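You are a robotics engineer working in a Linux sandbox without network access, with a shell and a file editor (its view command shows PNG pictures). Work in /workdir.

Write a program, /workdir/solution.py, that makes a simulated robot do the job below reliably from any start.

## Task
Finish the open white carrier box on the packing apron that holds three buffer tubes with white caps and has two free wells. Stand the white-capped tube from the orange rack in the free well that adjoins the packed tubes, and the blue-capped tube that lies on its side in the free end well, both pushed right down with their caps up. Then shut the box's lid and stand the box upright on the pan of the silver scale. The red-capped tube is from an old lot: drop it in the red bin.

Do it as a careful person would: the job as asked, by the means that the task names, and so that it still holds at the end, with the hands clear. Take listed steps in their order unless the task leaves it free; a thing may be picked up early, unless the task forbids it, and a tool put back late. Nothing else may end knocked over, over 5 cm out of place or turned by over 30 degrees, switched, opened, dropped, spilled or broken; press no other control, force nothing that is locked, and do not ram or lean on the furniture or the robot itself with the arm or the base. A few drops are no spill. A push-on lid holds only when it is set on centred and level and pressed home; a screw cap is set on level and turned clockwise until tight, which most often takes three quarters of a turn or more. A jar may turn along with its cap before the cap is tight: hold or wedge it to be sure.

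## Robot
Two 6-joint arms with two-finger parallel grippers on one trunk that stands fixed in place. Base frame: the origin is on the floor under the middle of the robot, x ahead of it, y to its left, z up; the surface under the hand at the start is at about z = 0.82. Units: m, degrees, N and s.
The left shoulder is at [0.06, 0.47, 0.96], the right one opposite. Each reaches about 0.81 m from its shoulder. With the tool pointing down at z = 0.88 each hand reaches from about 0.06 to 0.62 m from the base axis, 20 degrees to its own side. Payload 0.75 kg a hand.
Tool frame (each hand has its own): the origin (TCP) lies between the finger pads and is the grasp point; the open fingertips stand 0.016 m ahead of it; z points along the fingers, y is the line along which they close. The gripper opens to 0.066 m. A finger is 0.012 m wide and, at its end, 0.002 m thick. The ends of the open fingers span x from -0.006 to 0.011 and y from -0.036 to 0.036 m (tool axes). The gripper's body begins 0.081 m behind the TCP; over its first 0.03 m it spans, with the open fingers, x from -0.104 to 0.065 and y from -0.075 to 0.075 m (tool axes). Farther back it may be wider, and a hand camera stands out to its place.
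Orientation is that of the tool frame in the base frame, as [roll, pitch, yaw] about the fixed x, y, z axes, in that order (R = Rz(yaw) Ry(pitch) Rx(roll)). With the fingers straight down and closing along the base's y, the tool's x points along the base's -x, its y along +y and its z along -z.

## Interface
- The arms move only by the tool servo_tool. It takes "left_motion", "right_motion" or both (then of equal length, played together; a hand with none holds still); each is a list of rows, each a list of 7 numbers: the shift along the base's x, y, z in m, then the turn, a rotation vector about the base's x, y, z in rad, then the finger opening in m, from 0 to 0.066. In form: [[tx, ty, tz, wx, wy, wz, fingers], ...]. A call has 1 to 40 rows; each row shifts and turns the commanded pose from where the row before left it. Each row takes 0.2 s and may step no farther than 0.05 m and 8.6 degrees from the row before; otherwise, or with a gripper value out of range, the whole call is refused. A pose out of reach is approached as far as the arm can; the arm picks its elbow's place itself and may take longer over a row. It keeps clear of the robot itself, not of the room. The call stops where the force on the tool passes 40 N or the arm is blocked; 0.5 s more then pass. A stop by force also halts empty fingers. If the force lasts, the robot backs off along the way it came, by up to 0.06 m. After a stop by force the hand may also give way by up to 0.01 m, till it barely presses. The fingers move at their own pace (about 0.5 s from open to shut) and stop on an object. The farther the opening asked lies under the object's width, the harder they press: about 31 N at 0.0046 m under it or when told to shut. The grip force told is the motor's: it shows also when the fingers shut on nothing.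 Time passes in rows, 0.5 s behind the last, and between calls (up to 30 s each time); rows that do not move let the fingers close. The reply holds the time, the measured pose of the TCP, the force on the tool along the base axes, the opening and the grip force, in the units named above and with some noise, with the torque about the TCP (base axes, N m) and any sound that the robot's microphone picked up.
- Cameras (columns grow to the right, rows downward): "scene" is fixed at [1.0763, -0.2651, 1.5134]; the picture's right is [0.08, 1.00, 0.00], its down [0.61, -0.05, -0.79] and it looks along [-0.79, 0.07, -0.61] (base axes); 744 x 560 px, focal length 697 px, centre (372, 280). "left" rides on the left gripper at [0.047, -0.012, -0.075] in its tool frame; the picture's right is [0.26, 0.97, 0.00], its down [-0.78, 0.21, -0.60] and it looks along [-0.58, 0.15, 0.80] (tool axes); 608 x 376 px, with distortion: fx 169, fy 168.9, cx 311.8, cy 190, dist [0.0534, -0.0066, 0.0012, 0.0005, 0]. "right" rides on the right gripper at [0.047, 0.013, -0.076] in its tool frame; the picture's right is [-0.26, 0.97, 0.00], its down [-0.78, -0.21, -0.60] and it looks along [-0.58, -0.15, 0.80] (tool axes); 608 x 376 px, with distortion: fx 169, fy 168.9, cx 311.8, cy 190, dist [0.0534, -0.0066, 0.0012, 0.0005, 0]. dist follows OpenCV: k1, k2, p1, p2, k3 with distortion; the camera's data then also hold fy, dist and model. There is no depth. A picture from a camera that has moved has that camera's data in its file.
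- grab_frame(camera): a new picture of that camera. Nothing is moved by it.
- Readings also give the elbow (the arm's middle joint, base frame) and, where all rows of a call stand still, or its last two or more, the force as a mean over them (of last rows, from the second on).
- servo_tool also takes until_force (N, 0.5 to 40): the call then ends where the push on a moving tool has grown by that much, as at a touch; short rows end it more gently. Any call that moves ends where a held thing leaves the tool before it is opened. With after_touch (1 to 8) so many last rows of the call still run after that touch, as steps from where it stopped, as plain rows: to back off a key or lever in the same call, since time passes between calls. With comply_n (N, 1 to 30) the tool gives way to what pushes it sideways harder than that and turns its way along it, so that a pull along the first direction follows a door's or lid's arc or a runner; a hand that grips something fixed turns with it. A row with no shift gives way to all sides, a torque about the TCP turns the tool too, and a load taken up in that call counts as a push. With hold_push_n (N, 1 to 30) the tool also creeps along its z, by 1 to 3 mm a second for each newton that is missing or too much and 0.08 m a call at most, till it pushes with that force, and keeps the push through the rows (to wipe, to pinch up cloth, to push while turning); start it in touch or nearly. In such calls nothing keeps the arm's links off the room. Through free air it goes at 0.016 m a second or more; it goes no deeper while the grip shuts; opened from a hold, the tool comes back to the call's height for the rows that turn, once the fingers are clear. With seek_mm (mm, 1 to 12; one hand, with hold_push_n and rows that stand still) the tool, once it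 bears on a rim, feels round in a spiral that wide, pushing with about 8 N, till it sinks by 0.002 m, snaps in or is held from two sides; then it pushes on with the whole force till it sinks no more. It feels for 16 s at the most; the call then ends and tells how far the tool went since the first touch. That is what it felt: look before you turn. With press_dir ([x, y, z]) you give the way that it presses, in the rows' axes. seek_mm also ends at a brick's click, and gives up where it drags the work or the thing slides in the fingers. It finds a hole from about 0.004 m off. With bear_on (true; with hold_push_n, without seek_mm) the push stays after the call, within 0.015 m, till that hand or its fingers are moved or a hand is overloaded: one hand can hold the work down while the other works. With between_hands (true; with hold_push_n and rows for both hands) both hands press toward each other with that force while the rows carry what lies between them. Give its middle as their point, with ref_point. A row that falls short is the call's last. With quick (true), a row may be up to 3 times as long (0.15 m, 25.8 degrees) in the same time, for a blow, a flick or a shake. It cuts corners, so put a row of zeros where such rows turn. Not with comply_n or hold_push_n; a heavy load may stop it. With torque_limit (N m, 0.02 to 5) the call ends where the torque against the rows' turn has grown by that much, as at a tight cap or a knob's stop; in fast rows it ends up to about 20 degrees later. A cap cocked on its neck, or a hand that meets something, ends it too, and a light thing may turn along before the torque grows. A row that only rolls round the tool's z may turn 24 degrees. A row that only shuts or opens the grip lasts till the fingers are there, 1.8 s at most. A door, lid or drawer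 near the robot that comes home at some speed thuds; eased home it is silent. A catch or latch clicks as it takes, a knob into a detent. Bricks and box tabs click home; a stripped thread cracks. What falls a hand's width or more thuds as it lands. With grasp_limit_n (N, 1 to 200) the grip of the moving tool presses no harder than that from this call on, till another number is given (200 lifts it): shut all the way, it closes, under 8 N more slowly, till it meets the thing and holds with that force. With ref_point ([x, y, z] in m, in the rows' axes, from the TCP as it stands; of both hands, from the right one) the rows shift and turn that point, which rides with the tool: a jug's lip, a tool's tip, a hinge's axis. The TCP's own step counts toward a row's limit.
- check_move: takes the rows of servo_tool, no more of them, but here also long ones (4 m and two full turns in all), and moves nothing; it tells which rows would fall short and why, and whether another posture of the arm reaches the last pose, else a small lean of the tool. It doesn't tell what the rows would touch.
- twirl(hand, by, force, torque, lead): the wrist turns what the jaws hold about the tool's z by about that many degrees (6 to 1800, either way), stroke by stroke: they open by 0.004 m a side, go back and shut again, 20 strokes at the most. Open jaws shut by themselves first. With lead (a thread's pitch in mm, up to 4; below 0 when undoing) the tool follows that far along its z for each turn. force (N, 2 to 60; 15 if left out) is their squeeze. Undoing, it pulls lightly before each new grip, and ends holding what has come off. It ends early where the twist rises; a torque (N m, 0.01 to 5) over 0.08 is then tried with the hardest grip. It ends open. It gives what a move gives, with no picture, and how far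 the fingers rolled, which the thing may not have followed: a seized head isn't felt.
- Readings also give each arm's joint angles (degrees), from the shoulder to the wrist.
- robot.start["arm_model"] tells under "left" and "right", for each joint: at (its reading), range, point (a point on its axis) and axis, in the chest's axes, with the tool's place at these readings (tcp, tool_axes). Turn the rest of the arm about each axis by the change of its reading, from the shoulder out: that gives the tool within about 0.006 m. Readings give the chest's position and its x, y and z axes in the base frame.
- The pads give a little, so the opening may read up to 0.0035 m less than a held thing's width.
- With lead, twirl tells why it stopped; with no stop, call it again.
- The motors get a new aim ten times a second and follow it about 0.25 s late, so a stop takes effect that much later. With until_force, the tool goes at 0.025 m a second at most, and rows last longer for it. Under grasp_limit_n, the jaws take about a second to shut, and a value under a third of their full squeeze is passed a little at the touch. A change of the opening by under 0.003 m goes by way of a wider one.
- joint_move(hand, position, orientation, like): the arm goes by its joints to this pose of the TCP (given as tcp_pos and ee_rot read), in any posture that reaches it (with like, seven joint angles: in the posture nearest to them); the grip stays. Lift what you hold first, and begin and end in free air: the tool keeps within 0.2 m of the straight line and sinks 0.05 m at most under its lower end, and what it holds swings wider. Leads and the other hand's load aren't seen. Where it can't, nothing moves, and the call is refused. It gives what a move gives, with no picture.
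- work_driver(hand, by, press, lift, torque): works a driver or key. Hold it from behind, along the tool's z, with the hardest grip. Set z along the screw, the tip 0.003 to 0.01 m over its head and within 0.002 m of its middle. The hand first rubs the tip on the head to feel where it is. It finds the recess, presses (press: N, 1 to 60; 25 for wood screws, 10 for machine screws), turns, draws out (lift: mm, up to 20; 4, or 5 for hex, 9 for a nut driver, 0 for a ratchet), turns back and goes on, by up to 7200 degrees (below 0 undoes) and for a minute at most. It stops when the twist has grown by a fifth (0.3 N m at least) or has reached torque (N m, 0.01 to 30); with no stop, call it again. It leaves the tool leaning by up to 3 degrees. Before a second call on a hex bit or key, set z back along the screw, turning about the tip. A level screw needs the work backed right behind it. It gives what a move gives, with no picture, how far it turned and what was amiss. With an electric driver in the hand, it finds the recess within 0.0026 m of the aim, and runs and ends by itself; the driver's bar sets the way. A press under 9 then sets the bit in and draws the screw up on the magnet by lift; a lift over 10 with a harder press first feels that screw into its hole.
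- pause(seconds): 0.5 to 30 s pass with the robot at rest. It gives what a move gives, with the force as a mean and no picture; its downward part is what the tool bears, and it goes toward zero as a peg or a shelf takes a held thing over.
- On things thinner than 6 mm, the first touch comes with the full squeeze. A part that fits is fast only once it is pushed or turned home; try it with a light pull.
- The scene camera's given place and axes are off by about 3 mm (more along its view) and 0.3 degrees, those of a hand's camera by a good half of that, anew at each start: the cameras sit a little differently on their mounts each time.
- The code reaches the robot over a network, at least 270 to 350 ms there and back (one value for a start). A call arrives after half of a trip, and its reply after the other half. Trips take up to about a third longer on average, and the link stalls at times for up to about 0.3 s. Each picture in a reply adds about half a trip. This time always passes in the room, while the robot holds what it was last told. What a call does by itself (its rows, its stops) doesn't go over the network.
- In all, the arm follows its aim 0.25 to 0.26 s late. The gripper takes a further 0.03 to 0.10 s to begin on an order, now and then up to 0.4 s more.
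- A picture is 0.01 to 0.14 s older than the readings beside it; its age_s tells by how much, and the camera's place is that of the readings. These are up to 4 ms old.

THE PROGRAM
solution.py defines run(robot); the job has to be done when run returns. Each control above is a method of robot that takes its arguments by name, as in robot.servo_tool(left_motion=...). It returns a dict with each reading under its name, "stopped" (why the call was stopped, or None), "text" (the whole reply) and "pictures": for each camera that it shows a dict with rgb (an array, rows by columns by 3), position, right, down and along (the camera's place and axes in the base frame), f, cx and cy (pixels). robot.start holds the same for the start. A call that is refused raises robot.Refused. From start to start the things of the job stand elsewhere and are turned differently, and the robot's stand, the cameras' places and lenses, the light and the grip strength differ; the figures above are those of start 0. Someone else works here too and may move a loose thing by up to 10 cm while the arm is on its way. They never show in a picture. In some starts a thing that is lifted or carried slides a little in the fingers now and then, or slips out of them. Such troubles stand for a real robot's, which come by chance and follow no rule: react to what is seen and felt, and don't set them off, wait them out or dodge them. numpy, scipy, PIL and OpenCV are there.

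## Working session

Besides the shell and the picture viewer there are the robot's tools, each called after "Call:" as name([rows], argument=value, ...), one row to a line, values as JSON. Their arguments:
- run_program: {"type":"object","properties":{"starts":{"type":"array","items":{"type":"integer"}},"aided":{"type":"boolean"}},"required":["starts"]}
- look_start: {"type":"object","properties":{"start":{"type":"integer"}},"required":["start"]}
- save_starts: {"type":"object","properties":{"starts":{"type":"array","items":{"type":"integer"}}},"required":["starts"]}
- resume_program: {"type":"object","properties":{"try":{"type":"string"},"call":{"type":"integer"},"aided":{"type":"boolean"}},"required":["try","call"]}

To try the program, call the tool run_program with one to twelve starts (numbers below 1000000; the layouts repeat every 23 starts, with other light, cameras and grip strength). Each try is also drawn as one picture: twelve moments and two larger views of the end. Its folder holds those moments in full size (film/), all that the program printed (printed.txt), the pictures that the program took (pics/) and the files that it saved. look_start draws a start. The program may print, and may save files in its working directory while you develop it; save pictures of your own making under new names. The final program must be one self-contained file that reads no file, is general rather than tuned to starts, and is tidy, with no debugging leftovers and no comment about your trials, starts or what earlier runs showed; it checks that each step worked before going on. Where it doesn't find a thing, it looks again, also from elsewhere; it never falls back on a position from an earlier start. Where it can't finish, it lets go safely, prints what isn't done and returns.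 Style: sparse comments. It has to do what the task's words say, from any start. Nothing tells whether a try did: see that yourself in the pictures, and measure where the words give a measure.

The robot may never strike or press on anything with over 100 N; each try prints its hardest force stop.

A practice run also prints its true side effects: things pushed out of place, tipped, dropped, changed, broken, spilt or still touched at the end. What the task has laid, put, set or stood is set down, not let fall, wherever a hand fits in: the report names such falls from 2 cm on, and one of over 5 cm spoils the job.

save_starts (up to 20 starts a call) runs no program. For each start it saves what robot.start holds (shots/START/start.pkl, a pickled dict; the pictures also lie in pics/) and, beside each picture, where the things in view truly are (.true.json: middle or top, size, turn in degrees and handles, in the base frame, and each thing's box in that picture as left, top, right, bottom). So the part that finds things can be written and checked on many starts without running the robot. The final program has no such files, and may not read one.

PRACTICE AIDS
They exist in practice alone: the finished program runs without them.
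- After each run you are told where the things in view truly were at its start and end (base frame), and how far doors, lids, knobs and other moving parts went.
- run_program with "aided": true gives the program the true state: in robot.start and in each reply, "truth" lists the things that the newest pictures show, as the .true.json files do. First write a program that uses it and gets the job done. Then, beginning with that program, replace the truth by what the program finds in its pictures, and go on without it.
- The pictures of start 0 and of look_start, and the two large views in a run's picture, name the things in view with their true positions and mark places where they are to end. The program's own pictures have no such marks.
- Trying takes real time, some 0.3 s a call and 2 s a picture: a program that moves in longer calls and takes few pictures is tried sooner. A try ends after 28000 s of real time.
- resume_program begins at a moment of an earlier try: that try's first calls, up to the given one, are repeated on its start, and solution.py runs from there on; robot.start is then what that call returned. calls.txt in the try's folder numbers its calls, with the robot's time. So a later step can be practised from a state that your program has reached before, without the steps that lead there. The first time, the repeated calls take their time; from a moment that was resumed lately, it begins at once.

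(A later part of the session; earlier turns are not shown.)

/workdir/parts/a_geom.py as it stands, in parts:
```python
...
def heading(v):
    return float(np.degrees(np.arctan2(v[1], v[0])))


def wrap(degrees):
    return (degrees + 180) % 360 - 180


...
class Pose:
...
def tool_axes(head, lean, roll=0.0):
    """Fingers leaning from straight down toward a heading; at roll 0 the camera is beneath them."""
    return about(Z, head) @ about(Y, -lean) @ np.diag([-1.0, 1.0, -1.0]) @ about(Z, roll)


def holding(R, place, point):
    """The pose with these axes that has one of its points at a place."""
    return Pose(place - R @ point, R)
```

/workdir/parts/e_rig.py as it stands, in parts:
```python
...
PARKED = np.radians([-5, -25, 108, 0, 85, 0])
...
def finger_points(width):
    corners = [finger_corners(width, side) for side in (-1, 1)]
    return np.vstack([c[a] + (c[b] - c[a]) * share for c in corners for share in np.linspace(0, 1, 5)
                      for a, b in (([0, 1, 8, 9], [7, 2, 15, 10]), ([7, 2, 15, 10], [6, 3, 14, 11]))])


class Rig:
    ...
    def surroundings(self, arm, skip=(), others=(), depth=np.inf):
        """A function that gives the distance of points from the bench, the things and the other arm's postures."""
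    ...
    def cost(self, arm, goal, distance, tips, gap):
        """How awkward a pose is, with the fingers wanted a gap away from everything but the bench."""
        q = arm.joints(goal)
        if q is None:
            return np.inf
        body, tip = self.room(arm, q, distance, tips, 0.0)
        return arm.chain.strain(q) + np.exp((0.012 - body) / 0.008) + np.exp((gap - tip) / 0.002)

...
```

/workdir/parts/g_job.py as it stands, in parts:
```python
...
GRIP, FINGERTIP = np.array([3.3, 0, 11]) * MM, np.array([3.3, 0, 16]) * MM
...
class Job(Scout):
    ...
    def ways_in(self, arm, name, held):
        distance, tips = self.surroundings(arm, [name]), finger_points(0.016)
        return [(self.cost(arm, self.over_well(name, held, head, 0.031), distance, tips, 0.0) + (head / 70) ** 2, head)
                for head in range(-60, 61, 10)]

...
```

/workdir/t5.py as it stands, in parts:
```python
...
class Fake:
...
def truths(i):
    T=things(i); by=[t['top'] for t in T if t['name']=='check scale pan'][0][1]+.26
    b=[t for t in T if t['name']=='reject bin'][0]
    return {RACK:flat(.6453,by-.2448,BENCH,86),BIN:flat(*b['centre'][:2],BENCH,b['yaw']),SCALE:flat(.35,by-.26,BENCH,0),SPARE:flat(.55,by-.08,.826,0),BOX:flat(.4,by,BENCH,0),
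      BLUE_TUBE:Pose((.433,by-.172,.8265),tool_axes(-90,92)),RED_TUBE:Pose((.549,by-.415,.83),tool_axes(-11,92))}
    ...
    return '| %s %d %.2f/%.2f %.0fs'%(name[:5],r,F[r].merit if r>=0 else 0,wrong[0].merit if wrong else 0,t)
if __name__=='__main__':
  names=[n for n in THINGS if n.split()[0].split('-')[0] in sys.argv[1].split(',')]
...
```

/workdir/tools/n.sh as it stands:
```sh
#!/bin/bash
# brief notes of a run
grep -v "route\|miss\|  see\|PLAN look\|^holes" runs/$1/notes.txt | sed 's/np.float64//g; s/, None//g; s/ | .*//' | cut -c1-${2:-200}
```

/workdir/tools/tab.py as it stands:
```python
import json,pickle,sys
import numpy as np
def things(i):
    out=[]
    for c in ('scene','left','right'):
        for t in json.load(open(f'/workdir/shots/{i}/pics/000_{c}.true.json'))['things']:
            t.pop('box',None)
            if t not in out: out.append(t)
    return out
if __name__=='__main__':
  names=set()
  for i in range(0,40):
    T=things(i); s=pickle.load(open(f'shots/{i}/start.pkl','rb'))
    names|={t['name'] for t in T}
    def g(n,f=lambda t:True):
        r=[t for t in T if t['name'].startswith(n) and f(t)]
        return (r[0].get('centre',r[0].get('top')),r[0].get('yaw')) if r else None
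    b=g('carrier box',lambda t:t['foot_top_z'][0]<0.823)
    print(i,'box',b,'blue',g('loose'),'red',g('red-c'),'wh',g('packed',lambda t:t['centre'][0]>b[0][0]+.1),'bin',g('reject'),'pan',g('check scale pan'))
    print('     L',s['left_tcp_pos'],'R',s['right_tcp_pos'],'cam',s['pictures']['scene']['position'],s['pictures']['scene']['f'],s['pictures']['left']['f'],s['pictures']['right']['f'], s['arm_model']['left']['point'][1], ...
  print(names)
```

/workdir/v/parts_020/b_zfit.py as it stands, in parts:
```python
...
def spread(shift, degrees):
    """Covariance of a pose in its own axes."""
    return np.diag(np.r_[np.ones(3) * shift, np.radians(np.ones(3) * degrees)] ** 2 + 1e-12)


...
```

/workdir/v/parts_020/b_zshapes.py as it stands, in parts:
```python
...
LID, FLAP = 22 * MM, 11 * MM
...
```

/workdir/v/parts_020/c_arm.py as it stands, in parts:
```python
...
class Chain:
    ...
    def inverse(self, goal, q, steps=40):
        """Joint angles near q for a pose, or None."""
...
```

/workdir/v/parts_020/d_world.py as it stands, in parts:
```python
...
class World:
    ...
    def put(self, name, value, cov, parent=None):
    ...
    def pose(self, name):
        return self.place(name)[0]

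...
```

Call:
run_program(starts=[20,25,28,31,33,36], aided=true)

```text
start 20: the program ran to its end; ended at 492 s after 182 calls; force stops 0; side effects: none; picture: runs/021_start20/film.png
truly, at the start (base frame, m): packed small tube middle [0.636, 0.138, 0.846], turned -90.0 degrees; fourth well of the carrier box in dial pocket 3 top [0.4, 0.315, 0.822], turned -90.0 degrees; loose small tube middle [0.433, 0.177, 0.826], turned 0.0 degrees; last well of the carrier box in dial pocket 3 top [0.4, 0.3, 0.822], turned -90.0 degrees; box lid middle [0.417, 0.33, 0.883], turned to 120.0 degrees (shut 0.0, open 115.0); carrier box middle [0.4, 0.33, 0.845], turned -90.0 degrees; check scale pan top [0.368, 0.07, 0.838], turned -90.0 degrees; red-capped old-lot tube middle [0.53, -0.081, 0.83], turned -101.0 degrees; reject bin middle [0.303, -0.179, 0.855], turned 35.0 degrees; print button middle [0.513, -0.315, 0.9], slid to -0.0 (shut 0.0, open 0.004); label printer plug middle [0.602, -0.477, 0.872], turned -90.0 degrees; label printer cord middle [0.546, -0.422, 0.831]; shipping carton left flap middle [0.462, -0.719, 0.904], turned to 7.0 degrees (shut -90.0, open 60.0); printer lid middle [0.591, -0.285, 0.902], turned to -0.0 degrees (shut 0.0, open 105.0); label printer middle [0.551, -0.285, 0.857], turned -90.0 degrees; packed small tube middle [0.4, 0.36, 0.845], turned -90.0 degrees
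truly, at the end (base frame, m): fourth well of the carrier box in dial pocket 3 top [0.37, 0.084, 0.84], turned 90.0 degrees; last well of the carrier box in dial pocket 3 top [0.37, 0.099, 0.84], turned 90.0 degrees; box lid middle [0.372, 0.069, 0.889], turned to -0.0 degrees (shut 0.0, open 115.0); carrier box middle [0.37, 0.069, 0.863], turned 90.0 degrees; check scale pan top [0.368, 0.07, 0.838], turned -90.0 degrees; red-capped old-lot tube middle [0.321, -0.202, 0.83], turned 41.0 degrees; reject bin middle [0.303, -0.179, 0.855], turned 35.0 degrees; print button middle [0.513, -0.315, 0.9], slid to -0.0 (shut 0.0, open 0.004); shipping carton left flap middle [0.462, -0.719, 0.904], turned to 7.0 degrees (shut -90.0, open 60.0); label printer plug middle [0.602, -0.477, 0.872], turned -90.0 degrees; label printer cord middle [0.546, -0.422, 0.831]; shipping carton front flap middle [0.415, -0.797, 0.909], turned to 6.0 degrees (shut -90.0, open 60.0); index button middle [0.546, 0.713, 0.895], slid to -0.0 (shut 0.0, open 0.004); printer lid middle [0.591, -0.285, 0.902], turned to -0.0 degrees (shut 0.0, open 105.0); label printer middle [0.551, -0.285, 0.857], turned -90.0 degrees; box lid middle [0.567, 0.25, 0.889], turned to 120.0 degrees (shut 0.0, open 115.0)
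truly, parts that move: box lid turns from 0 (shut) to 115 (open) degrees: 120 at the start, -0 to 120.1 on the way, -0 at the end; print button slides from 0 (shut) to 4 (open) mm: -0 at the start, -0 to -0 on the way, -0 at the end; shipping carton left flap turns from -90 (shut) to 60 (open) degrees: 7 at the start, 7 to 7 on the way, 7 at the end; printer lid turns from 0 (shut) to 105 (open) degrees: -0 at the start, -0 to -0 on the way, -0 at the end; check scale tare button slides from 0 (shut) to 2 (open) mm: -0 at the start, -0 to -0 on the way, -0 at the end; box lid turns from 0 (shut) to 115 (open) degrees: 120 at the start, 120 to 120 on the way, 120 at the end; box lid turns from 0 (shut) to 115 (open) degrees: 120 at the start, 120 to 120 on the way, 120 at the end; top drawer slides from 0 (shut) to 340 (open) mm: 0 at the start, 0 to 0 on the way, 0 at the end

start 25: the program ran to its end; ended at 475 s after 168 calls; force stops 0; side effects: none; picture: runs/021_start25/film.png
truly, at the start (base frame, m): packed small tube middle [0.636, -0.162, 0.846], turned -90.0 degrees; fourth well of the carrier box in dial pocket 3 top [0.4, 0.015, 0.822], turned -90.0 degrees; loose small tube middle [0.433, -0.123, 0.826], turned 0.0 degrees; last well of the carrier box in dial pocket 3 top [0.4, 0.0, 0.822], turned -90.0 degrees; box lid middle [0.417, 0.03, 0.883], turned to 120.0 degrees (shut 0.0, open 115.0); carrier box middle [0.4, 0.03, 0.845], turned -90.0 degrees; check scale pan top [0.368, -0.23, 0.838], turned -90.0 degrees; red-capped old-lot tube middle [0.53, -0.381, 0.83], turned -101.0 degrees; reject bin middle [0.293, -0.427, 0.855], turned 27.0 degrees; packed small tube middle [0.4, 0.045, 0.845], turned -53.0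 degrees; packed small tube middle [0.4, 0.03, 0.845], turned -16.0 degrees; packed small tube middle [0.4, 0.06, 0.845], turned -90.0 degrees; check scale tare button middle [0.292, -0.275, 0.839], slid to -0.0 (shut 0.0, open 0.002); check scale middle [0.35, -0.23, 0.829], turned -90.0 degrees; box lid middle [0.567, -0.05, 0.889], turned to 120.0 degrees (shut 0.0, open 115.0); carrier box middle [0.55, -0.05, 0.851], turned -90.0 degrees
truly, at the end (base frame, m): fourth well of the carrier box in dial pocket 3 top [0.368, -0.217, 0.84], turned 90.0 degrees; last well of the carrier box in dial pocket 3 top [0.368, -0.202, 0.84], turned 90.0 degrees; box lid middle [0.371, -0.232, 0.889], turned to -0.0 degrees (shut 0.0, open 115.0); carrier box middle [0.368, -0.232, 0.863], turned 90.0 degrees; check scale pan top [0.368, -0.23, 0.838], turned -90.0 degrees; red-capped old-lot tube middle [0.289, -0.418, 0.83], turned -146.0 degrees; reject bin middle [0.293, -0.427, 0.855], turned 27.0 degrees; emergency stop button middle [0.55, 0.541, 0.916], slid to 0.0 (shut 0.0, open 0.007); index button middle [0.546, 0.413, 0.895], slid to -0.0 (shut 0.0, open 0.004); check button middle [0.546, 0.348, 0.895], slid to -0.0 (shut 0.0, open 0.004); check scale tare button middle [0.292, -0.275, 0.839], slid to -0.0 (shut 0.0, open 0.002); printer lid middle [0.591, -0.585, 0.902], turned to -0.0 degrees (shut 0.0, open 105.0); label printer middle [0.551, -0.585, 0.857], turned -90.0 degrees; steel tray middle [0.536, -0.383, 0.828], turned -95.0 degrees; hood light switch middle [0.636, 0.477, 0.901], turned to 90.0 degrees (shut 0.0, open 90.0); check scale middle [0.35, -0.23, 0.829], turned -90.0 degrees
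truly, parts that move: box lid turns from 0 (shut) to 115 (open) degrees: 120 at the start, 116 to 121.9 on the way, 116 at the end; check scale tare button slides from 0 (shut) to 2 (open) mm: -0 at the start, -0 to -0 on the way, -0 at the end; box lid turns from 0 (shut) to 115 (open) degrees: 120 at the start, 120 to 120 on the way, 120 at the end; printer lid turns from 0 (shut) to 105 (open) degrees: -0 at the start, -0 to -0 on the way, -0 at the end; box lid turns from 0 (shut) to 115 (open) degrees: 120 at the start, -0 to 121.9 on the way, -0 at the end; check button slides from 0 (shut) to 4 (open) mm: -0 at the start, -0 to -0 on the way, -0 at the end; index button slides from 0 (shut) to 4 (open) mm: -0 at the start, -0 to -0 on the way, -0 at the end; emergency stop button slides from 0 (shut) to 7 (open) mm: 0 at the start, 0 to 0 on the way, 0 at the end

start 28: the program ran to its end; ended at 275 s after 81 calls; force stops 0; side effects: none; picture: runs/021_start28/film.png
truly, at the start (base frame, m): packed small tube middle [0.636, -0.062, 0.846], turned -90.0 degrees; fourth well of the carrier box in dial pocket 3 top [0.4, 0.115, 0.822], turned -90.0 degrees; loose small tube middle [0.433, -0.023, 0.826], turned 0.0 degrees; last well of the carrier box in dial pocket 3 top [0.4, 0.1, 0.822], turned -90.0 degrees; box lid middle [0.417, 0.13, 0.883], turned to 120.0 degrees (shut 0.0, open 115.0); carrier box middle [0.4, 0.13, 0.845], turned -90.0 degrees; check scale pan top [0.368, -0.13, 0.838], turned -90.0 degrees; red-capped old-lot tube middle [0.53, -0.281, 0.83], turned -101.0 degrees; reject bin middle [0.274, -0.382, 0.855], turned 9.0 degrees; check scale tare button middle [0.292, -0.175, 0.839], slid to -0.0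 (shut 0.0, open 0.002); check scale middle [0.35, -0.13, 0.829], turned -90.0 degrees; packed small tube middle [0.4, 0.13, 0.845], turned -16.0 degrees; packed small tube middle [0.4, 0.145, 0.845], turned -53.0 degrees; packed small tube middle [0.4, 0.16, 0.845], turned -90.0 degrees; steel tray middle [0.535, -0.285, 0.828], turned -95.0 degrees; box lid middle [0.567, 0.05, 0.889], turned to 120.0 degrees (shut 0.0, open 115.0)
truly, at the end (base frame, m): packed small tube middle [0.401, 0.114, 0.845], turned -108.0 degrees; fourth well of the carrier box in dial pocket 3 top [0.401, 0.115, 0.822], turned -90.0 degrees; loose small tube middle [0.385, 0.035, 0.826], turned -107.0 degrees; last well of the carrier box in dial pocket 3 top [0.401, 0.1, 0.822], turned -90.0 degrees; box lid middle [0.417, 0.13, 0.883], turned to 120.0 degrees (shut 0.0, open 115.0); carrier box middle [0.4, 0.13, 0.845], turned -90.0 degrees; red-capped old-lot tube middle [0.285, -0.357, 0.83], turned -180.0 degrees; reject bin middle [0.274, -0.382, 0.855], turned 9.0 degrees; print button middle [0.513, -0.515, 0.9], slid to -0.0 (shut 0.0, open 0.004); index button middle [0.546, 0.513, 0.895], slid to -0.0 (shut 0.0, open 0.004); check button middle [0.546, 0.449, 0.895], slid to -0.0 (shut 0.0, open 0.004); reset button middle [0.546, 0.577, 0.895], slid to -0.0 (shut 0.0, open 0.004); emergency stop button middle [0.55, 0.641, 0.916], slid to 0.0 (shut 0.0, open 0.007); printer lid middle [0.591, -0.485, 0.902], turned to -0.0 degrees (shut 0.0, open 105.0); label printer middle [0.551, -0.485, 0.857], turned -90.0 degrees; feeder switch middle [0.636, 0.513, 0.901], turned to 0.0 degrees (shut 0.0, open 90.0)
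truly, parts that move: box lid turns from 0 (shut) to 115 (open) degrees: 120 at the start, 120 to 120 on the way, 120 at the end; check scale tare button slides from 0 (shut) to 2 (open) mm: -0 at the start, -0 to -0 on the way, -0 at the end; box lid turns from 0 (shut) to 115 (open) degrees: 120 at the start, 120 to 120 on the way, 120 at the end; box lid turns from 0 (shut) to 115 (open) degrees: 120 at the start, 120 to 120 on the way, 120 at the end; print button slides from 0 (shut) to 4 (open) mm: -0 at the start, -0 to -0 on the way, -0 at the end; printer lid turns from 0 (shut) to 105 (open) degrees: -0 at the start, -0 to -0 on the way, -0 at the end; index button slides from 0 (shut) to 4 (open) mm: -0 at the start, -0 to -0 on the way, -0 at the end; check button slides from 0 (shut) to 4 (open) mm: -0 at the start, -0 to -0 on the way, -0 at the end
Not done (no way to take the blue-capped tube): stand the blue-capped tube in its well, shut the lid, stand the box on the scale.

start 31: the program ran to its end; ended at 521 s after 172 calls; force stops 0; side effects: none; picture: runs/021_start31/film.png
truly, at the start (base frame, m): packed small tube middle [0.636, -0.112, 0.846], turned -90.0 degrees; fourth well of the carrier box in dial pocket 3 top [0.4, 0.065, 0.822], turned -90.0 degrees; loose small tube middle [0.433, -0.073, 0.826], turned 0.0 degrees; last well of the carrier box in dial pocket 3 top [0.4, 0.05, 0.822], turned -90.0 degrees; box lid middle [0.417, 0.08, 0.883], turned to 120.0 degrees (shut 0.0, open 115.0); carrier box middle [0.4, 0.08, 0.845], turned -90.0 degrees; check scale pan top [0.368, -0.18, 0.838], turned -90.0 degrees; red-capped old-lot tube middle [0.53, -0.331, 0.83], turned -101.0 degrees; reject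 bin middle [0.283, -0.355, 0.855], turned -67.0 degrees; check scale tare button middle [0.292, -0.225, 0.839], slid to -0.0 (shut 0.0, open 0.002); check scale middle [0.35, -0.18, 0.829], turned -90.0 degrees; packed small tube middle [0.4, 0.08, 0.845], turned -16.0 degrees; packed small tube middle [0.4, 0.095, 0.845], turned -53.0 degrees; packed small tube middle [0.4, 0.11, 0.845], turned -90.0 degrees; steel tray middle [0.535, -0.335, 0.828], turned -95.0 degrees; box lid middle [0.567, 0.0, 0.889], turned to 120.0 degrees (shut 0.0, open 115.0)
truly, at the end (base frame, m): fourth well of the carrier box in dial pocket 3 top [0.368, -0.165, 0.84], turned 90.0 degrees; last well of the carrier box in dial pocket 3 top [0.368, -0.15, 0.84], turned 90.0 degrees; box lid middle [0.37, -0.18, 0.889], turned to -0.0 degrees (shut 0.0, open 115.0); carrier box middle [0.368, -0.18, 0.863], turned 90.0 degrees; check scale pan top [0.368, -0.18, 0.838], turned -90.0 degrees; red-capped old-lot tube middle [0.279, -0.36, 0.83], turned -61.0 degrees; reject bin middle [0.283, -0.355, 0.855], turned -67.0 degrees; print button middle [0.513, -0.565, 0.9], slid to -0.0 (shut 0.0, open 0.004); emergency stop button middle [0.55, 0.591, 0.916], slid to 0.0 (shut 0.0, open 0.007); check button middle [0.546, 0.399, 0.895], slid to -0.0 (shut 0.0, open 0.004); printer lid middle [0.591, -0.535, 0.902], turned to -0.0 degrees (shut 0.0, open 105.0); label printer middle [0.551, -0.535, 0.857], turned -90.0 degrees; check scale tare button middle [0.292, -0.225, 0.839], slid to -0.0 (shut 0.0, open 0.002); steel tray middle [0.536, -0.333, 0.828], turned -95.0 degrees; check scale middle [0.35, -0.18, 0.829], turned -90.0 degrees; air valve middle [0.735, 0.45, 0.97], turned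 to 0.0 degrees (shut 0.0, open 90.0)
truly, parts that move: box lid turns from 0 (shut) to 115 (open) degrees: 120 at the start, 117.2 to 120 on the way, 117.2 at the end; check scale tare button slides from 0 (shut) to 2 (open) mm: -0 at the start, -0 to -0 on the way, -0 at the end; box lid turns from 0 (shut) to 115 (open) degrees: 120 at the start, 120 to 120 on the way, 120 at the end; printer lid turns from 0 (shut) to 105 (open) degrees: -0 at the start, -0 to -0 on the way, -0 at the end; print button slides from 0 (shut) to 4 (open) mm: -0 at the start, -0 to -0 on the way, -0 at the end; box lid turns from 0 (shut) to 115 (open) degrees: 120 at the start, -0 to 120 on the way, -0 at the end; check button slides from 0 (shut) to 4 (open) mm: -0 at the start, -0 to -0 on the way, -0 at the end; index button slides from 0 (shut) to 4 (open) mm: -0 at the start, -0 to -0 on the way, -0 at the end

start 33: the program ran to its end; ended at 490 s after 174 calls; force stops 0; side effects: none; picture: runs/021_start33/film.png
truly, at the start (base frame, m): packed small tube middle [0.636, -0.062, 0.846], turned -90.0 degrees; fourth well of the carrier box in dial pocket 3 top [0.4, 0.115, 0.822], turned -90.0 degrees; loose small tube middle [0.433, -0.023, 0.826], turned 0.0 degrees; last well of the carrier box in dial pocket 3 top [0.4, 0.1, 0.822], turned -90.0 degrees; box lid middle [0.417, 0.13, 0.883], turned to 120.0 degrees (shut 0.0, open 115.0); carrier box middle [0.4, 0.13, 0.845], turned -90.0 degrees; check scale pan top [0.368, -0.13, 0.838], turned -90.0 degrees; red-capped old-lot tube middle [0.53, -0.281, 0.83], turned -101.0 degrees; reject bin middle [0.309, -0.387, 0.855], turned 147.0 degrees; packed small tube middle [0.4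, 0.13, 0.845], turned -16.0 degrees; packed small tube middle [0.4, 0.145, 0.845], turned -53.0 degrees; packed small tube middle [0.4, 0.16, 0.845], turned -90.0 degrees; shipping carton left flap middle [0.462, -0.919, 0.904], turned to 7.0 degrees (shut -90.0, open 60.0); shipping carton front flap middle [0.414, -0.997, 0.909], turned to 6.0 degrees (shut -90.0, open 60.0); print button middle [0.513, -0.515, 0.9], slid to -0.0 (shut 0.0, open 0.004); label printer plug middle [0.602, -0.678, 0.872], turned -90.0 degrees
truly, at the end (base frame, m): fourth well of the carrier box in dial pocket 3 top [0.372, -0.147, 0.84], turned -80.0 degrees; last well of the carrier box in dial pocket 3 top [0.374, -0.162, 0.84], turned -80.0 degrees; box lid middle [0.367, -0.133, 0.889], turned to -0.0 degrees (shut 0.0, open 115.0); carrier box middle [0.369, -0.133, 0.863], turned -80.0 degrees; check scale pan top [0.368, -0.13, 0.838], turned -90.0 degrees; red-capped old-lot tube middle [0.306, -0.394, 0.83], turned -31.0 degrees; reject bin middle [0.309, -0.387, 0.855], turned 147.0 degrees; print button middle [0.513, -0.515, 0.9], slid to -0.0 (shut 0.0, open 0.004); printer lid middle [0.591, -0.485, 0.902], turned to -0.0 degrees (shut 0.0, open 105.0); label printer middle [0.551, -0.485, 0.857], turned -90.0 degrees; label printer cord middle [0.545, -0.623, 0.831]; label printer plug middle [0.602, -0.678, 0.872], turned -90.0 degrees; steel tray middle [0.533, -0.292, 0.828], turned -95.0 degrees; check scale tare button middle [0.292, -0.175, 0.839], slid to -0.0 (shut 0.0, open 0.002)
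truly, parts that move: box lid turns from 0 (shut) to 115 (open) degrees: 120 at the start, -0 to 120 on the way, -0 at the end; shipping carton left flap turns from -90 (shut) to 60 (open) degrees: 7 at the start, 7 to 7 on the way, 7 at the end; shipping carton front flap turns from -90 (shut) to 60 (open) degrees: 6 at the start, 6 to 6 on the way, 6 at the end; print button slides from 0 (shut) to 4 (open) mm: -0 at the start, -0 to -0 on the way, -0 at the end; printer lid turns from 0 (shut) to 105 (open) degrees: -0 at the start, -0 to -0 on the way, -0 at the end; box lid turns from 0 (shut) to 115 (open) degrees: 120 at the start, 120 to 120 on the way, 120 at the end; check scale tare button slides from 0 (shut) to 2 (open) mm: -0 at the start, -0 to -0 on the way, -0 at the end; box lid turns from 0 (shut) to 115 (open) degrees: 120 at the start, 120 to 120 on the way, 120 at the end

start 36: the program ran to its end; ended at 571 s after 226 calls; force stops 0; side effects: none; picture: runs/021_start36/film.png
truly, at the start (base frame, m): packed small tube middle [0.636, -0.112, 0.846], turned -90.0 degrees; fourth well of the carrier box in dial pocket 3 top [0.4, 0.065, 0.822], turned -90.0 degrees; loose small tube middle [0.433, -0.073, 0.826], turned 0.0 degrees; last well of the carrier box in dial pocket 3 top [0.4, 0.05, 0.822], turned -90.0 degrees; box lid middle [0.417, 0.08, 0.883], turned to 120.0 degrees (shut 0.0, open 115.0); carrier box middle [0.4, 0.08, 0.845], turned -90.0 degrees; check scale pan top [0.368, -0.18, 0.838], turned -90.0 degrees; red-capped old-lot tube middle [0.53, -0.331, 0.83], turned -101.0 degrees; reject bin middle [0.299, -0.353, 0.855], turned -76.0 degrees; packed small tube middle [0.4, 0.08,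 0.845], turned -16.0 degrees; packed small tube middle [0.4, 0.095, 0.845], turned -53.0 degrees; packed small tube middle [0.4, 0.11, 0.845], turned -90.0 degrees; check scale tare button middle [0.292, -0.225, 0.839], slid to -0.0 (shut 0.0, open 0.002); check scale middle [0.35, -0.18, 0.829], turned -90.0 degrees; box lid middle [0.567, 0.0, 0.889], turned to 120.0 degrees (shut 0.0, open 115.0); carrier box middle [0.55, 0.0, 0.851], turned -90.0 degrees
truly, at the end (base frame, m): fourth well of the carrier box in dial pocket 3 top [0.37, -0.165, 0.84], turned 90.0 degrees; box lid middle [0.372, -0.18, 0.889], turned to -0.0 degrees (shut 0.0, open 115.0); carrier box middle [0.37, -0.18, 0.863], turned 90.0 degrees; check scale pan top [0.368, -0.18, 0.838], turned -90.0 degrees; red-capped old-lot tube middle [0.283, -0.35, 0.83], turned -75.0 degrees; reject bin middle [0.299, -0.353, 0.855], turned -76.0 degrees; print button middle [0.513, -0.565, 0.9], slid to -0.0 (shut 0.0, open 0.004); index button middle [0.546, 0.463, 0.895], slid to -0.0 (shut 0.0, open 0.004); reset button middle [0.546, 0.527, 0.895], slid to -0.0 (shut 0.0, open 0.004); emergency stop button middle [0.55, 0.591, 0.916], slid to 0.0 (shut 0.0, open 0.007); check button middle [0.546, 0.399, 0.895], slid to -0.0 (shut 0.0, open 0.004); printer lid middle [0.591, -0.535, 0.902], turned to -0.0 degrees (shut 0.0, open 105.0); label printer middle [0.551, -0.535, 0.857], turned -90.0 degrees; hood light switch middle [0.636, 0.527, 0.901], turned to 90.0 degrees (shut 0.0, open 90.0); steel tray middle [0.536, -0.334, 0.828], turned -95.0 degrees; main switch middle [0.636, 0.591, 0.9], turned to 90.0 degrees (shut 0.0, open 90.0)
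truly, parts that move: box lid turns from 0 (shut) to 115 (open) degrees: 120 at the start, 120 to 120.1 on the way, 120.1 at the end; check scale tare button slides from 0 (shut) to 2 (open) mm: -0 at the start, -0 to -0 on the way, -0 at the end; box lid turns from 0 (shut) to 115 (open) degrees: 120 at the start, 120 to 120 on the way, 120 at the end; printer lid turns from 0 (shut) to 105 (open) degrees: -0 at the start, -0 to -0 on the way, -0 at the end; index button slides from 0 (shut) to 4 (open) mm: -0 at the start, -0 to -0 on the way, -0 at the end; top drawer slides from 0 (shut) to 340 (open) mm: 0 at the start, 0 to 0 on the way, 0 at the end; box lid turns from 0 (shut) to 115 (open) degrees: 120 at the start, -0 to 120.2 on the way, -0 at the end; reset button slides from 0 (shut) to 4 (open) mm: -0 at the start, -0 to -0 on the way, -0 at the end
```

```bash
cd /workdir; cat > tools/s.sh <<'E'
#!/bin/bash
# one-line-per-event summary of runs
for d in runs/$1*; do echo "== ${d#runs/}: $(grep -a "TROUBLE\|FAILED\|STOPPED\|^IN \|SEATED\|^LID\|pressed\|^held" $d/notes.txt | sed 's/ \[(.*//; s/^held \[[^]]*\] \(..\).*/h\1/; s/^pressed \[[^ ]* [^ ]* \([^]]*\)\].*/p\1/; s/IN after /in/; s/SEATED /S/; s/IN BIN \([0-9]*\).*/bin\1/' | cut -c1-90 | paste -sd';')"; done
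E
chmod +x tools/s.sh; tools/s.sh 021; tools/n.sh 021_start28 | sed -n '/STEP stand the blue/,$p' | head -20
```

```text
== 021_start20: h36;in2;S0.73 tint 0.07 proud -0.5;h74;in1;S0.42 tint 0.46 proud 0.8;p54.6;LID [0.6  0.52 0.28];h11;bin171
== 021_start25: h46;in1;S0.89 tint 0.09 proud 1.1;h74;in2;S0.46 tint 0.42 proud 0.6;p53.9;LID [0.7 0.6 0.3];h89;bin230
== 021_start28: h55;in1;S0.85 tint 0.04 proud 0.5;TROUBLE Unreachable('no way to take the blue-capped tube') 56;TROUBLE Unreachable('no way to take the blue-capped tube') 56;TROUBLE Unreachable('no way to take the blue-capped tube') 56;TROUBLE Unreachable('no way to take the blue-capped tube') 56;TROUBLE Unreachable('no way to take the blue-capped tube') 56;TROUBLE Unreachable('no way to take the blue-capped tube') 56;TROUBLE Unreachable('no way to take the blue-capped tube') 56;FAILED no way to take the blue-capped tube;h87;bin208
== 021_start31: h48;in1;S0.88 tint 0.12 proud 0.8;h65;in1;S0.46 tint 0.40 proud -0.0;p53.5;LID [0.66 0.56 0.31];h87;bin224
== 021_start33: h56;in1;S0.87 tint 0.14 proud 0.6;h77;in1;S0.45 tint 0.38 proud 1.4;p52.2;LID [0.71 0.61 0.3 ];h89;bin236
== 021_start36: h46;in5;S0.75 tint 0.08 proud 0.6;h74;in1;S0.43 tint 0.38 proud -0.3;p52.6;LID [0.58 0.48 0.25];h86;bin227
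STEP stand the blue-capped tube in its well 48 180.7
HUNT 50 s blue-capped tube 0.64 (0.435 -0.043 -81)
HUNT 52 r blue-capped tube 0.03 (0.421 -0.072 155)
HUNT 54 r blue-capped tube 0.29 (0.403 0.030 -16)
HUNT 56 r blue-capped tube 0.51 (0.403 0.029 -19)
PLAN take the blue-capped tube inf []
TROUBLE Unreachable('no way to take the blue-capped tube') 56
PLAN take the blue-capped tube inf []
TROUBLE Unreachable('no way to take the blue-capped tube') 56
PLAN take the blue-capped tube inf []
TROUBLE Unreachable('no way to take the blue-capped tube') 56
PLAN take the blue-capped tube inf []
TROUBLE Unreachable('no way to take the blue-capped tube') 56
PLAN take the blue-capped tube inf []
TROUBLE Unreachable('no way to take the blue-capped tube') 56
PLAN take the blue-capped tube inf []
TROUBLE Unreachable('no way to take the blue-capped tube') 56
PLAN take the blue-capped tube inf []
TROUBLE Unreachable('no way to take the blue-capped tube') 56
FAILED no way to take the blue-capped tube
```

```bash
cd /workdir; export OMP_NUM_THREADS=1; cat > tools/sim.py <<'E'
exec(open('/workdir/t5.py').read().split("if __name__")[0])
def TRUTH(*a): return ''
STATE=fmt=TRUTH
def made(i,**moved):
    job=Job(Fake(i)); TR=truths(i)
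    for n,P in TR.items(): job.world.put(n,P,spread(.001,1))
    for a in job.arms.values(): a.q=PARKED.copy()
    return job,TR
E
cat > t6.py <<'E'
exec(open('tools/sim.py').read())
job,TR=made(5)
print(np.degrees(job.arms['right'].chain.low),np.degrees(job.arms['right'].chain.high))
for xy in ((.403,.03),(.46,-.03),(.33,0.0)):
  for h in range(-180,180,20):
    job.world.put(BLUE_TUBE,Pose((*xy,.8265),tool_axes(h,92)),spread(.001,1)); tube=job.world.pose(BLUE_TUBE); out=[]
    for arm in job.arms.values():
        d=job.surroundings(arm,[BLUE_TUBE])
        for lean in (62,70,76,83):
            G=holding(tool_axes(heading(-tube.R[:,2]),90-lean,180),tube.p,GRIP)
            out.append('%6.1f'%min(job.cost(arm,G,d,finger_points(.024),.002),999))
        q=arm.chain.inverse(G,np.radians([0,25,70,0,90,0])); out.append(str(None if q is None else np.round(wrap(np.degrees(q))).astype(int)).ljust(30))
    print(xy,'%4d'%h,*out) if xy[0]==.403 else print(xy,'%4d'%h,*out[:4],'|',*out[5:9])
for arm in job.arms.values():
  print(arm.side,[ (lean,round(min(job.ways_in(arm,BLUE_TUBE,Pose(GRIP,tool_axes(0,lean).T)))[0],1)) for lean in (62,70,76,83,88)])
E
python t6.py
```

```text
[-175. -104.    2. -175. -105. -175.] [175.  70. 178. 175. 126. 175.]
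(0.403, 0.03) -180    0.0    0.1    0.2    0.3 [  55   45   63   -6   68 -123]    0.5    1.3    2.6    5.5 [  58   61   33   -6   83 -122]
(0.403, 0.03) -160    0.1    0.1    0.2    0.5 [  55   47   59   -7   72 -103]    0.1    0.2    1.0    3.5 [  57   58   39   -4   78 -142]
(0.403, 0.03) -140    1.9    1.1    1.0    1.0 [ 55  50  54  -7  77 -83]         0.4    0.1    0.7    3.1 [  56   56   43   -2   75 -163]
(0.403, 0.03) -120  999.0    4.9    2.9    1.7 [ 55  53  48  -6  82 -64]       999.0  999.0  999.0  999.0 [ 55  55  43   1  74 175]     
(0.403, 0.03) -100  999.0  999.0  999.0    2.7 [ 54  56  43  -5  86 -45]         0.4    0.1    0.7    3.1 [ 54  56  41   3  76 154]     
(0.403, 0.03)  -80  999.0  999.0  999.0    3.8 [ 53  58  39  -3  90 -26]         0.4    0.5    1.5    4.3 [ 54  59  37   5  80 133]     
(0.403, 0.03)  -60  999.0  999.0  999.0    4.3 [52 59 36 -1 92 -8]               1.6    2.5    3.8  999.0 [ 53  63  28   6  86 113]     
(0.403, 0.03)  -40  999.0  999.0  999.0    4.3 [51 59 37  1 91 11]             999.0  999.0  999.0  999.0 None                          
(0.403, 0.03)  -20  999.0  999.0  999.0    5.4 [51 57 40  4 89 30]             999.0  999.0  999.0  999.0 None                          
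(0.403, 0.03)    0  999.0  999.0  999.0    4.2 [50 55 44  5 85 49]             999.0  999.0  999.0  999.0 None                          
(0.403, 0.03)   20  999.0   23.7    8.5    3.4 [49 52 50  7 81 68]             999.0  999.0  999.0  999.0 None                          
(0.403, 0.03)   40    5.5    3.0    2.0    1.1 [49 49 55  7 76 87]             999.0  999.0  999.0  999.0 None                          
(0.403, 0.03)   60    5.9    3.7    1.8    1.1 [ 49  47  60   7  71 107]       999.0  999.0  999.0  999.0 None                          
(0.403, 0.03)   80    7.7    5.7    5.3    1.6 [ 50  45  63   6  67 128]       999.0  999.0  999.0  999.0 None                          
(0.403, 0.03)  100    7.8    4.2    2.7    1.1 [ 51  44  66   4  64 149]       999.0  999.0  999.0  999.0 None                          
(0.403, 0.03)  120    5.2    2.1    1.7  999.0 [ 52  43  67   1  63 171]       999.0  999.0  999.0  999.0 None                          
(0.403, 0.03)  140    1.8    1.6    1.2    1.0 [  53   43   67   -2   63 -167]  999.0  999.0  999.0  999.0 None                          
(0.403, 0.03)  160    0.2    0.3    0.3    0.3 [  54   44   66   -4   65 -145]    4.7    5.8  999.0  999.0 [  58   68   19   -7   92 -102]
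(0.46, -0.03) -180    3.2  999.0  999.0  999.0 |    0.3    0.2    0.8    2.4
(0.46, -0.03) -160  999.0  999.0  999.0  999.0 |    0.4    0.0    0.3    1.6
(0.46, -0.03) -140  999.0  999.0  999.0  999.0 |    0.8    0.8    1.1  999.0
(0.46, -0.03) -120  999.0  999.0  999.0  999.0 |    0.4    0.3    0.5    1.9
(0.46, -0.03) -100  999.0  999.0  999.0  999.0 |    0.4    0.0    0.3    1.7
(0.46, -0.03)  -80  999.0  999.0  999.0  999.0 |    0.1    0.4    1.1    2.8
(0.46, -0.03)  -60  999.0  999.0  999.0  999.0 |    1.9    2.5    3.4    4.7
(0.46, -0.03)  -40  999.0  999.0  999.0  999.0 |  999.0  999.0  999.0  999.0
(0.46, -0.03)  -20  999.0  999.0  999.0  999.0 |  999.0  999.0  999.0  999.0
(0.46, -0.03)    0  999.0  999.0  999.0  999.0 |  999.0  999.0  999.0  999.0
(0.46, -0.03)   20  999.0  999.0  999.0  999.0 |  999.0  999.0  999.0  999.0
(0.46, -0.03)   40  999.0  999.0  999.0  999.0 |  999.0  999.0  999.0  999.0
(0.46, -0.03)   60  999.0  999.0  999.0  999.0 |  999.0  999.0  999.0  999.0
(0.46, -0.03)   80   12.0  999.0  999.0  999.0 |  999.0  999.0  999.0  999.0
(0.46, -0.03)  100    5.1    5.7  999.0  999.0 |  999.0  999.0  999.0  999.0
(0.46, -0.03)  120    7.2    5.2    9.9  999.0 |  999.0  999.0  999.0  999.0
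(0.46, -0.03)  140    0.4    1.8    4.9  999.0 |  999.0  999.0  999.0  999.0
(0.46, -0.03)  160    0.6    2.4  999.0  999.0 |    1.1    1.6    2.3    3.8
(0.33, 0.0) -180    0.0    0.0    0.0    0.0 |    0.0    0.0    0.0    0.0
(0.33, 0.0) -160    0.0    0.0    0.0    0.1 |    0.0    0.0    0.0    0.0
(0.33, 0.0) -140    1.3    0.7    0.5    0.3 |    0.1    0.0    0.0    0.0
(0.33, 0.0) -120  999.0    3.3    1.7    0.7 |  999.0  999.0  999.0  999.0
(0.33, 0.0) -100  999.0  999.0    3.7    1.1 |    0.4    0.0    0.0    0.0
(0.33, 0.0)  -80  999.0  999.0  999.0    1.5 |    0.4    0.0    0.0    0.0
(0.33, 0.0)  -60  999.0  999.0  999.0    1.7 |    0.4    0.0    0.0    0.0
(0.33, 0.0)  -40  999.0  999.0  999.0    1.5 |    0.4    0.1    0.0    0.1
(0.33, 0.0)  -20  999.0  999.0    3.6    1.1 |    1.3    0.8    0.5    0.3
(0.33, 0.0)    0  999.0    3.3    1.6    0.7 |  999.0    3.3    1.7    0.7
(0.33, 0.0)   20    1.3    0.8    0.6    0.4 |  999.0  999.0    3.7    1.2
(0.33, 0.0)   40    6.9    5.7    3.4    1.2 |  999.0  999.0  999.0    2.6
(0.33, 0.0)   60    8.8    5.7    3.4    1.4 |  999.0  999.0  999.0    3.1
(0.33, 0.0)   80    1.1    0.7    0.2    0.0 |  999.0  999.0  999.0    1.6
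(0.33, 0.0)  100    0.2    0.1    0.0    0.0 |  999.0  999.0    3.7    1.1
(0.33, 0.0)  120  999.0  999.0  999.0  999.0 |  999.0    3.3    1.7    0.7
(0.33, 0.0)  140    0.0    0.0    0.0    0.0 |    1.3    0.8    0.5    0.3
(0.33, 0.0)  160    0.0    0.0    0.0    0.0 |    0.1    0.0    0.0    0.1
left [(62, np.float64(0.0)), (70, np.float64(0.0)), (76, np.float64(0.1)), (83, np.float64(0.5)), (88, np.float64(1.3))]
right [(62, np.float64(0.2)), (70, np.float64(0.2)), (76, np.float64(0.2)), (83, np.float64(0.6)), (88, np.float64(1.5))]
```

```bash
cd /workdir; grep -v route runs/021_start20/notes.txt | sed -n '/STEP drop/,$p' | sed 's/ | .*//' | cut -c1-150; tools/n.sh 021_start36 | grep "^tip\|^IN\|watch\|put the" | sed 's/held.*\] \[(\[\(.*\)\], \([0-9]*\), [-0-9.]*)\] \[(\[\([^]]*\)\].*/\1 \2 box \3/' | head -32
```

```text
STEP drop the red-capped tube in the bin 157 418.3
  see 159 s rack 0.56/0.56 n134 [0.1 -0.1 -0.1 -0.0 -0.1 -0.0]  
  see 159 s scale 0.58/0.58 n128 [-0.1 0.1 -0.1 0.0 -0.1 -0.1]  
  see 159 s box 0.71/0.70 n99 [-1.2 1.3 0.2 0.0 -0.1 0.1]  
HUNT 159 s red-capped tube 0.22 (0.559 -0.095 -131)
PLAN look there 2.10 ['right', '']
HUNT 161 r red-capped tube 0.47 (0.549 -0.087 -17)
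  see 161 r red 0.73/0.73 n84 [-1.3 -0.0 -0.0 0.0 0.1 0.2]  
PLAN take the red-capped tube 1.63 ['right', 'h-17 l30', '']
  see 163 r rack 0.76/0.75 n134 [2.0 -0.8 -2.5 0.1 0.3 0.2]  
  see 163 r red 0.83/0.83 n88 [-0.6 -1.6 0.4 -0.1 -0.0 -0.1]  
  see 165 r rack 0.72/0.72 n96 [1.2 0.2 0.6 -0.3 -0.1 0.1]  
  see 165 r red 0.82/0.82 n88 [-1.0 -0.3 -0.3 0.2 0.1 -0.1]  
  see 167 r red 0.82/0.81 n88 [-0.6 -0.3 -0.1 0.2 0.1 -0.1]  
    miss r [-2.3 0.3 7.2] 
    miss r [0.4 1.0 4.1] 
    miss r [0.6 1.2 3.8] 
    miss r [1.0 1.4 4.0] 
gripped 0.0088 [13.5 1.0 20.3]
  see 174 r red 0.74/0.73 n38 [-0.1 -0.1 1.2 0.0 -1.1 0.0]  
held [14.4 -0.0 20.8] 119.39027618161145
PLAN reach the bin 0.15 ['']
  see 177 r bin 0.78/0.74 n27 [0.1 5.4 4.9 0.7 -0.2 -0.3]  
  see 177 s bin 0.73/0.73 n71 [0.0 -0.2 -0.1 0.0 -0.0 0.0]  
PLAN reach the bin 0.15 ['']
  see 181 r bin 0.82/0.82 n34 [-0.1 -0.6 0.6 0.0 0.0 -0.2]  
IN BIN 171 4480 0.9633928571428572 0.7974142
PLAN put the white-capped tube in 0.20 [20]
tip [4.1 9.3 64.2] [-2.3 -0. ] 0.402, 0.075, 0.908 4 box 0.4, 0.08, 0.845
PLAN watch the box 0.55 ['', -100, 50, -135, 0.16]
tip [-1.2 1.1 58.5] [-2.8 -0.5] 0.398, 0.066, 0.902 4 box 0.4, 0.08, 0.845
tip [0.5 -2.2 45.4] [-2.9  0.2] 0.399, 0.063, 0.889 4 box 0.4, 0.08, 0.845
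tip [-0.3 -0.1 36.1] [-3.   0.1] 0.399, 0.065, 0.879 4 box 0.4, 0.08, 0.845
tip [0.8 -0.2 33.2] [-3.3 -0.1] 0.4, 0.065, 0.876 5 box 0.401, 0.081, 0.845
tip [-0.9 -0.7 57.4] [-3.2  0.5] 0.398, 0.065, 0.9 5 box 0.4, 0.08, 0.845
tip [-0.2 -0.8 44.4] [-3.1  0.2] 0.399, 0.065, 0.887 4 box 0.4, 0.08, 0.845
tip [0.2 -0.1 35.6] [-3.1 -0. ] 0.399, 0.065, 0.879 4 box 0.4, 0.08, 0.845
tip [1.2 -0.4 33.4] [-3.4  0.1] 0.401, 0.066, 0.877 5 box 0.401, 0.082, 0.845
tip [0.3 -0.2 59.1] [-3.4 -0.2] 0.4, 0.066, 0.902 5 box 0.401, 0.081, 0.845
tip [-1.0 -1.8 42.5] [-2.7  0.4] 0.399, 0.065, 0.886 4 box 0.401, 0.081, 0.845
tip [-0.1 -0.3 36.3] [-2.8 -0.1] 0.4, 0.066, 0.879 4 box 0.401, 0.081, 0.845
tip [0.5 1.4 34.3] [-3.  -0.5] 0.401, 0.069, 0.877 5 box 0.401, 0.082, 0.845
tip [0.5 0.5 59.6] [-2.8 -0.3] 0.401, 0.068, 0.902 4 box 0.401, 0.082, 0.845
tip [-0.1 0.1 44.8] [-2.8  0. ] 0.4, 0.068, 0.888 4 box 0.401, 0.082, 0.845
tip [0.3 0.4 35.0] [-2.7  0. ] 0.401, 0.068, 0.878 4 box 0.401, 0.082, 0.845
tip [1.5 0.7 33.8] [-3.2 -0.2] 0.402, 0.069, 0.877 5 box 0.402, 0.084, 0.845
tip [1.0 -0.2 61.2] [-3.4 -0.4] 0.402, 0.068, 0.904 5 box 0.402, 0.084, 0.845
tip [-0.4 -1.3 45.6] [-2.9  0.1] 0.4, 0.068, 0.889 4 box 0.402, 0.084, 0.845
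tip [-0.8 -0.3 35.7] [-2.9  0.1] 0.4, 0.069, 0.879 4 box 0.402, 0.084, 0.845
tip [-1.4 -0.1 27.2] [-2.7  0. ] 0.399, 0.069, 0.87 4 box 0.402, 0.084, 0.845
IN after 5
PLAN put the blue-capped tube in 0.12 [10]
tip [-3.3 1.7 66.3] [-2.4 -0.2] 0.399, 0.056, 0.91 3 box 0.402, 0.084, 0.845
PLAN watch the box 0.60 ['', -80, 50, -135, 0.16]
tip [1.9 -1.6 59.7] [-4.6 -0.4] 0.404, 0.053, 0.903 3 box 0.402, 0.084, 0.845
tip [0.7 -1.0 44.9] [-2.8  0.3] 0.403, 0.054, 0.888 2 box 0.402, 0.084, 0.845
tip [0.7 0.5 37.5] [-2.8 -0.1] 0.403, 0.055, 0.881 1 box 0.402, 0.084, 0.845
tip [-0.3 -0.1 35.2] [-2.8 -0.1] 0.402, 0.054, 0.878 1 box 0.402, 0.084, 0.845
tip [-0.1 0.2 29.9] [-3.   0.1] 0.402, 0.055, 0.873 1 box 0.402, 0.084, 0.845
```

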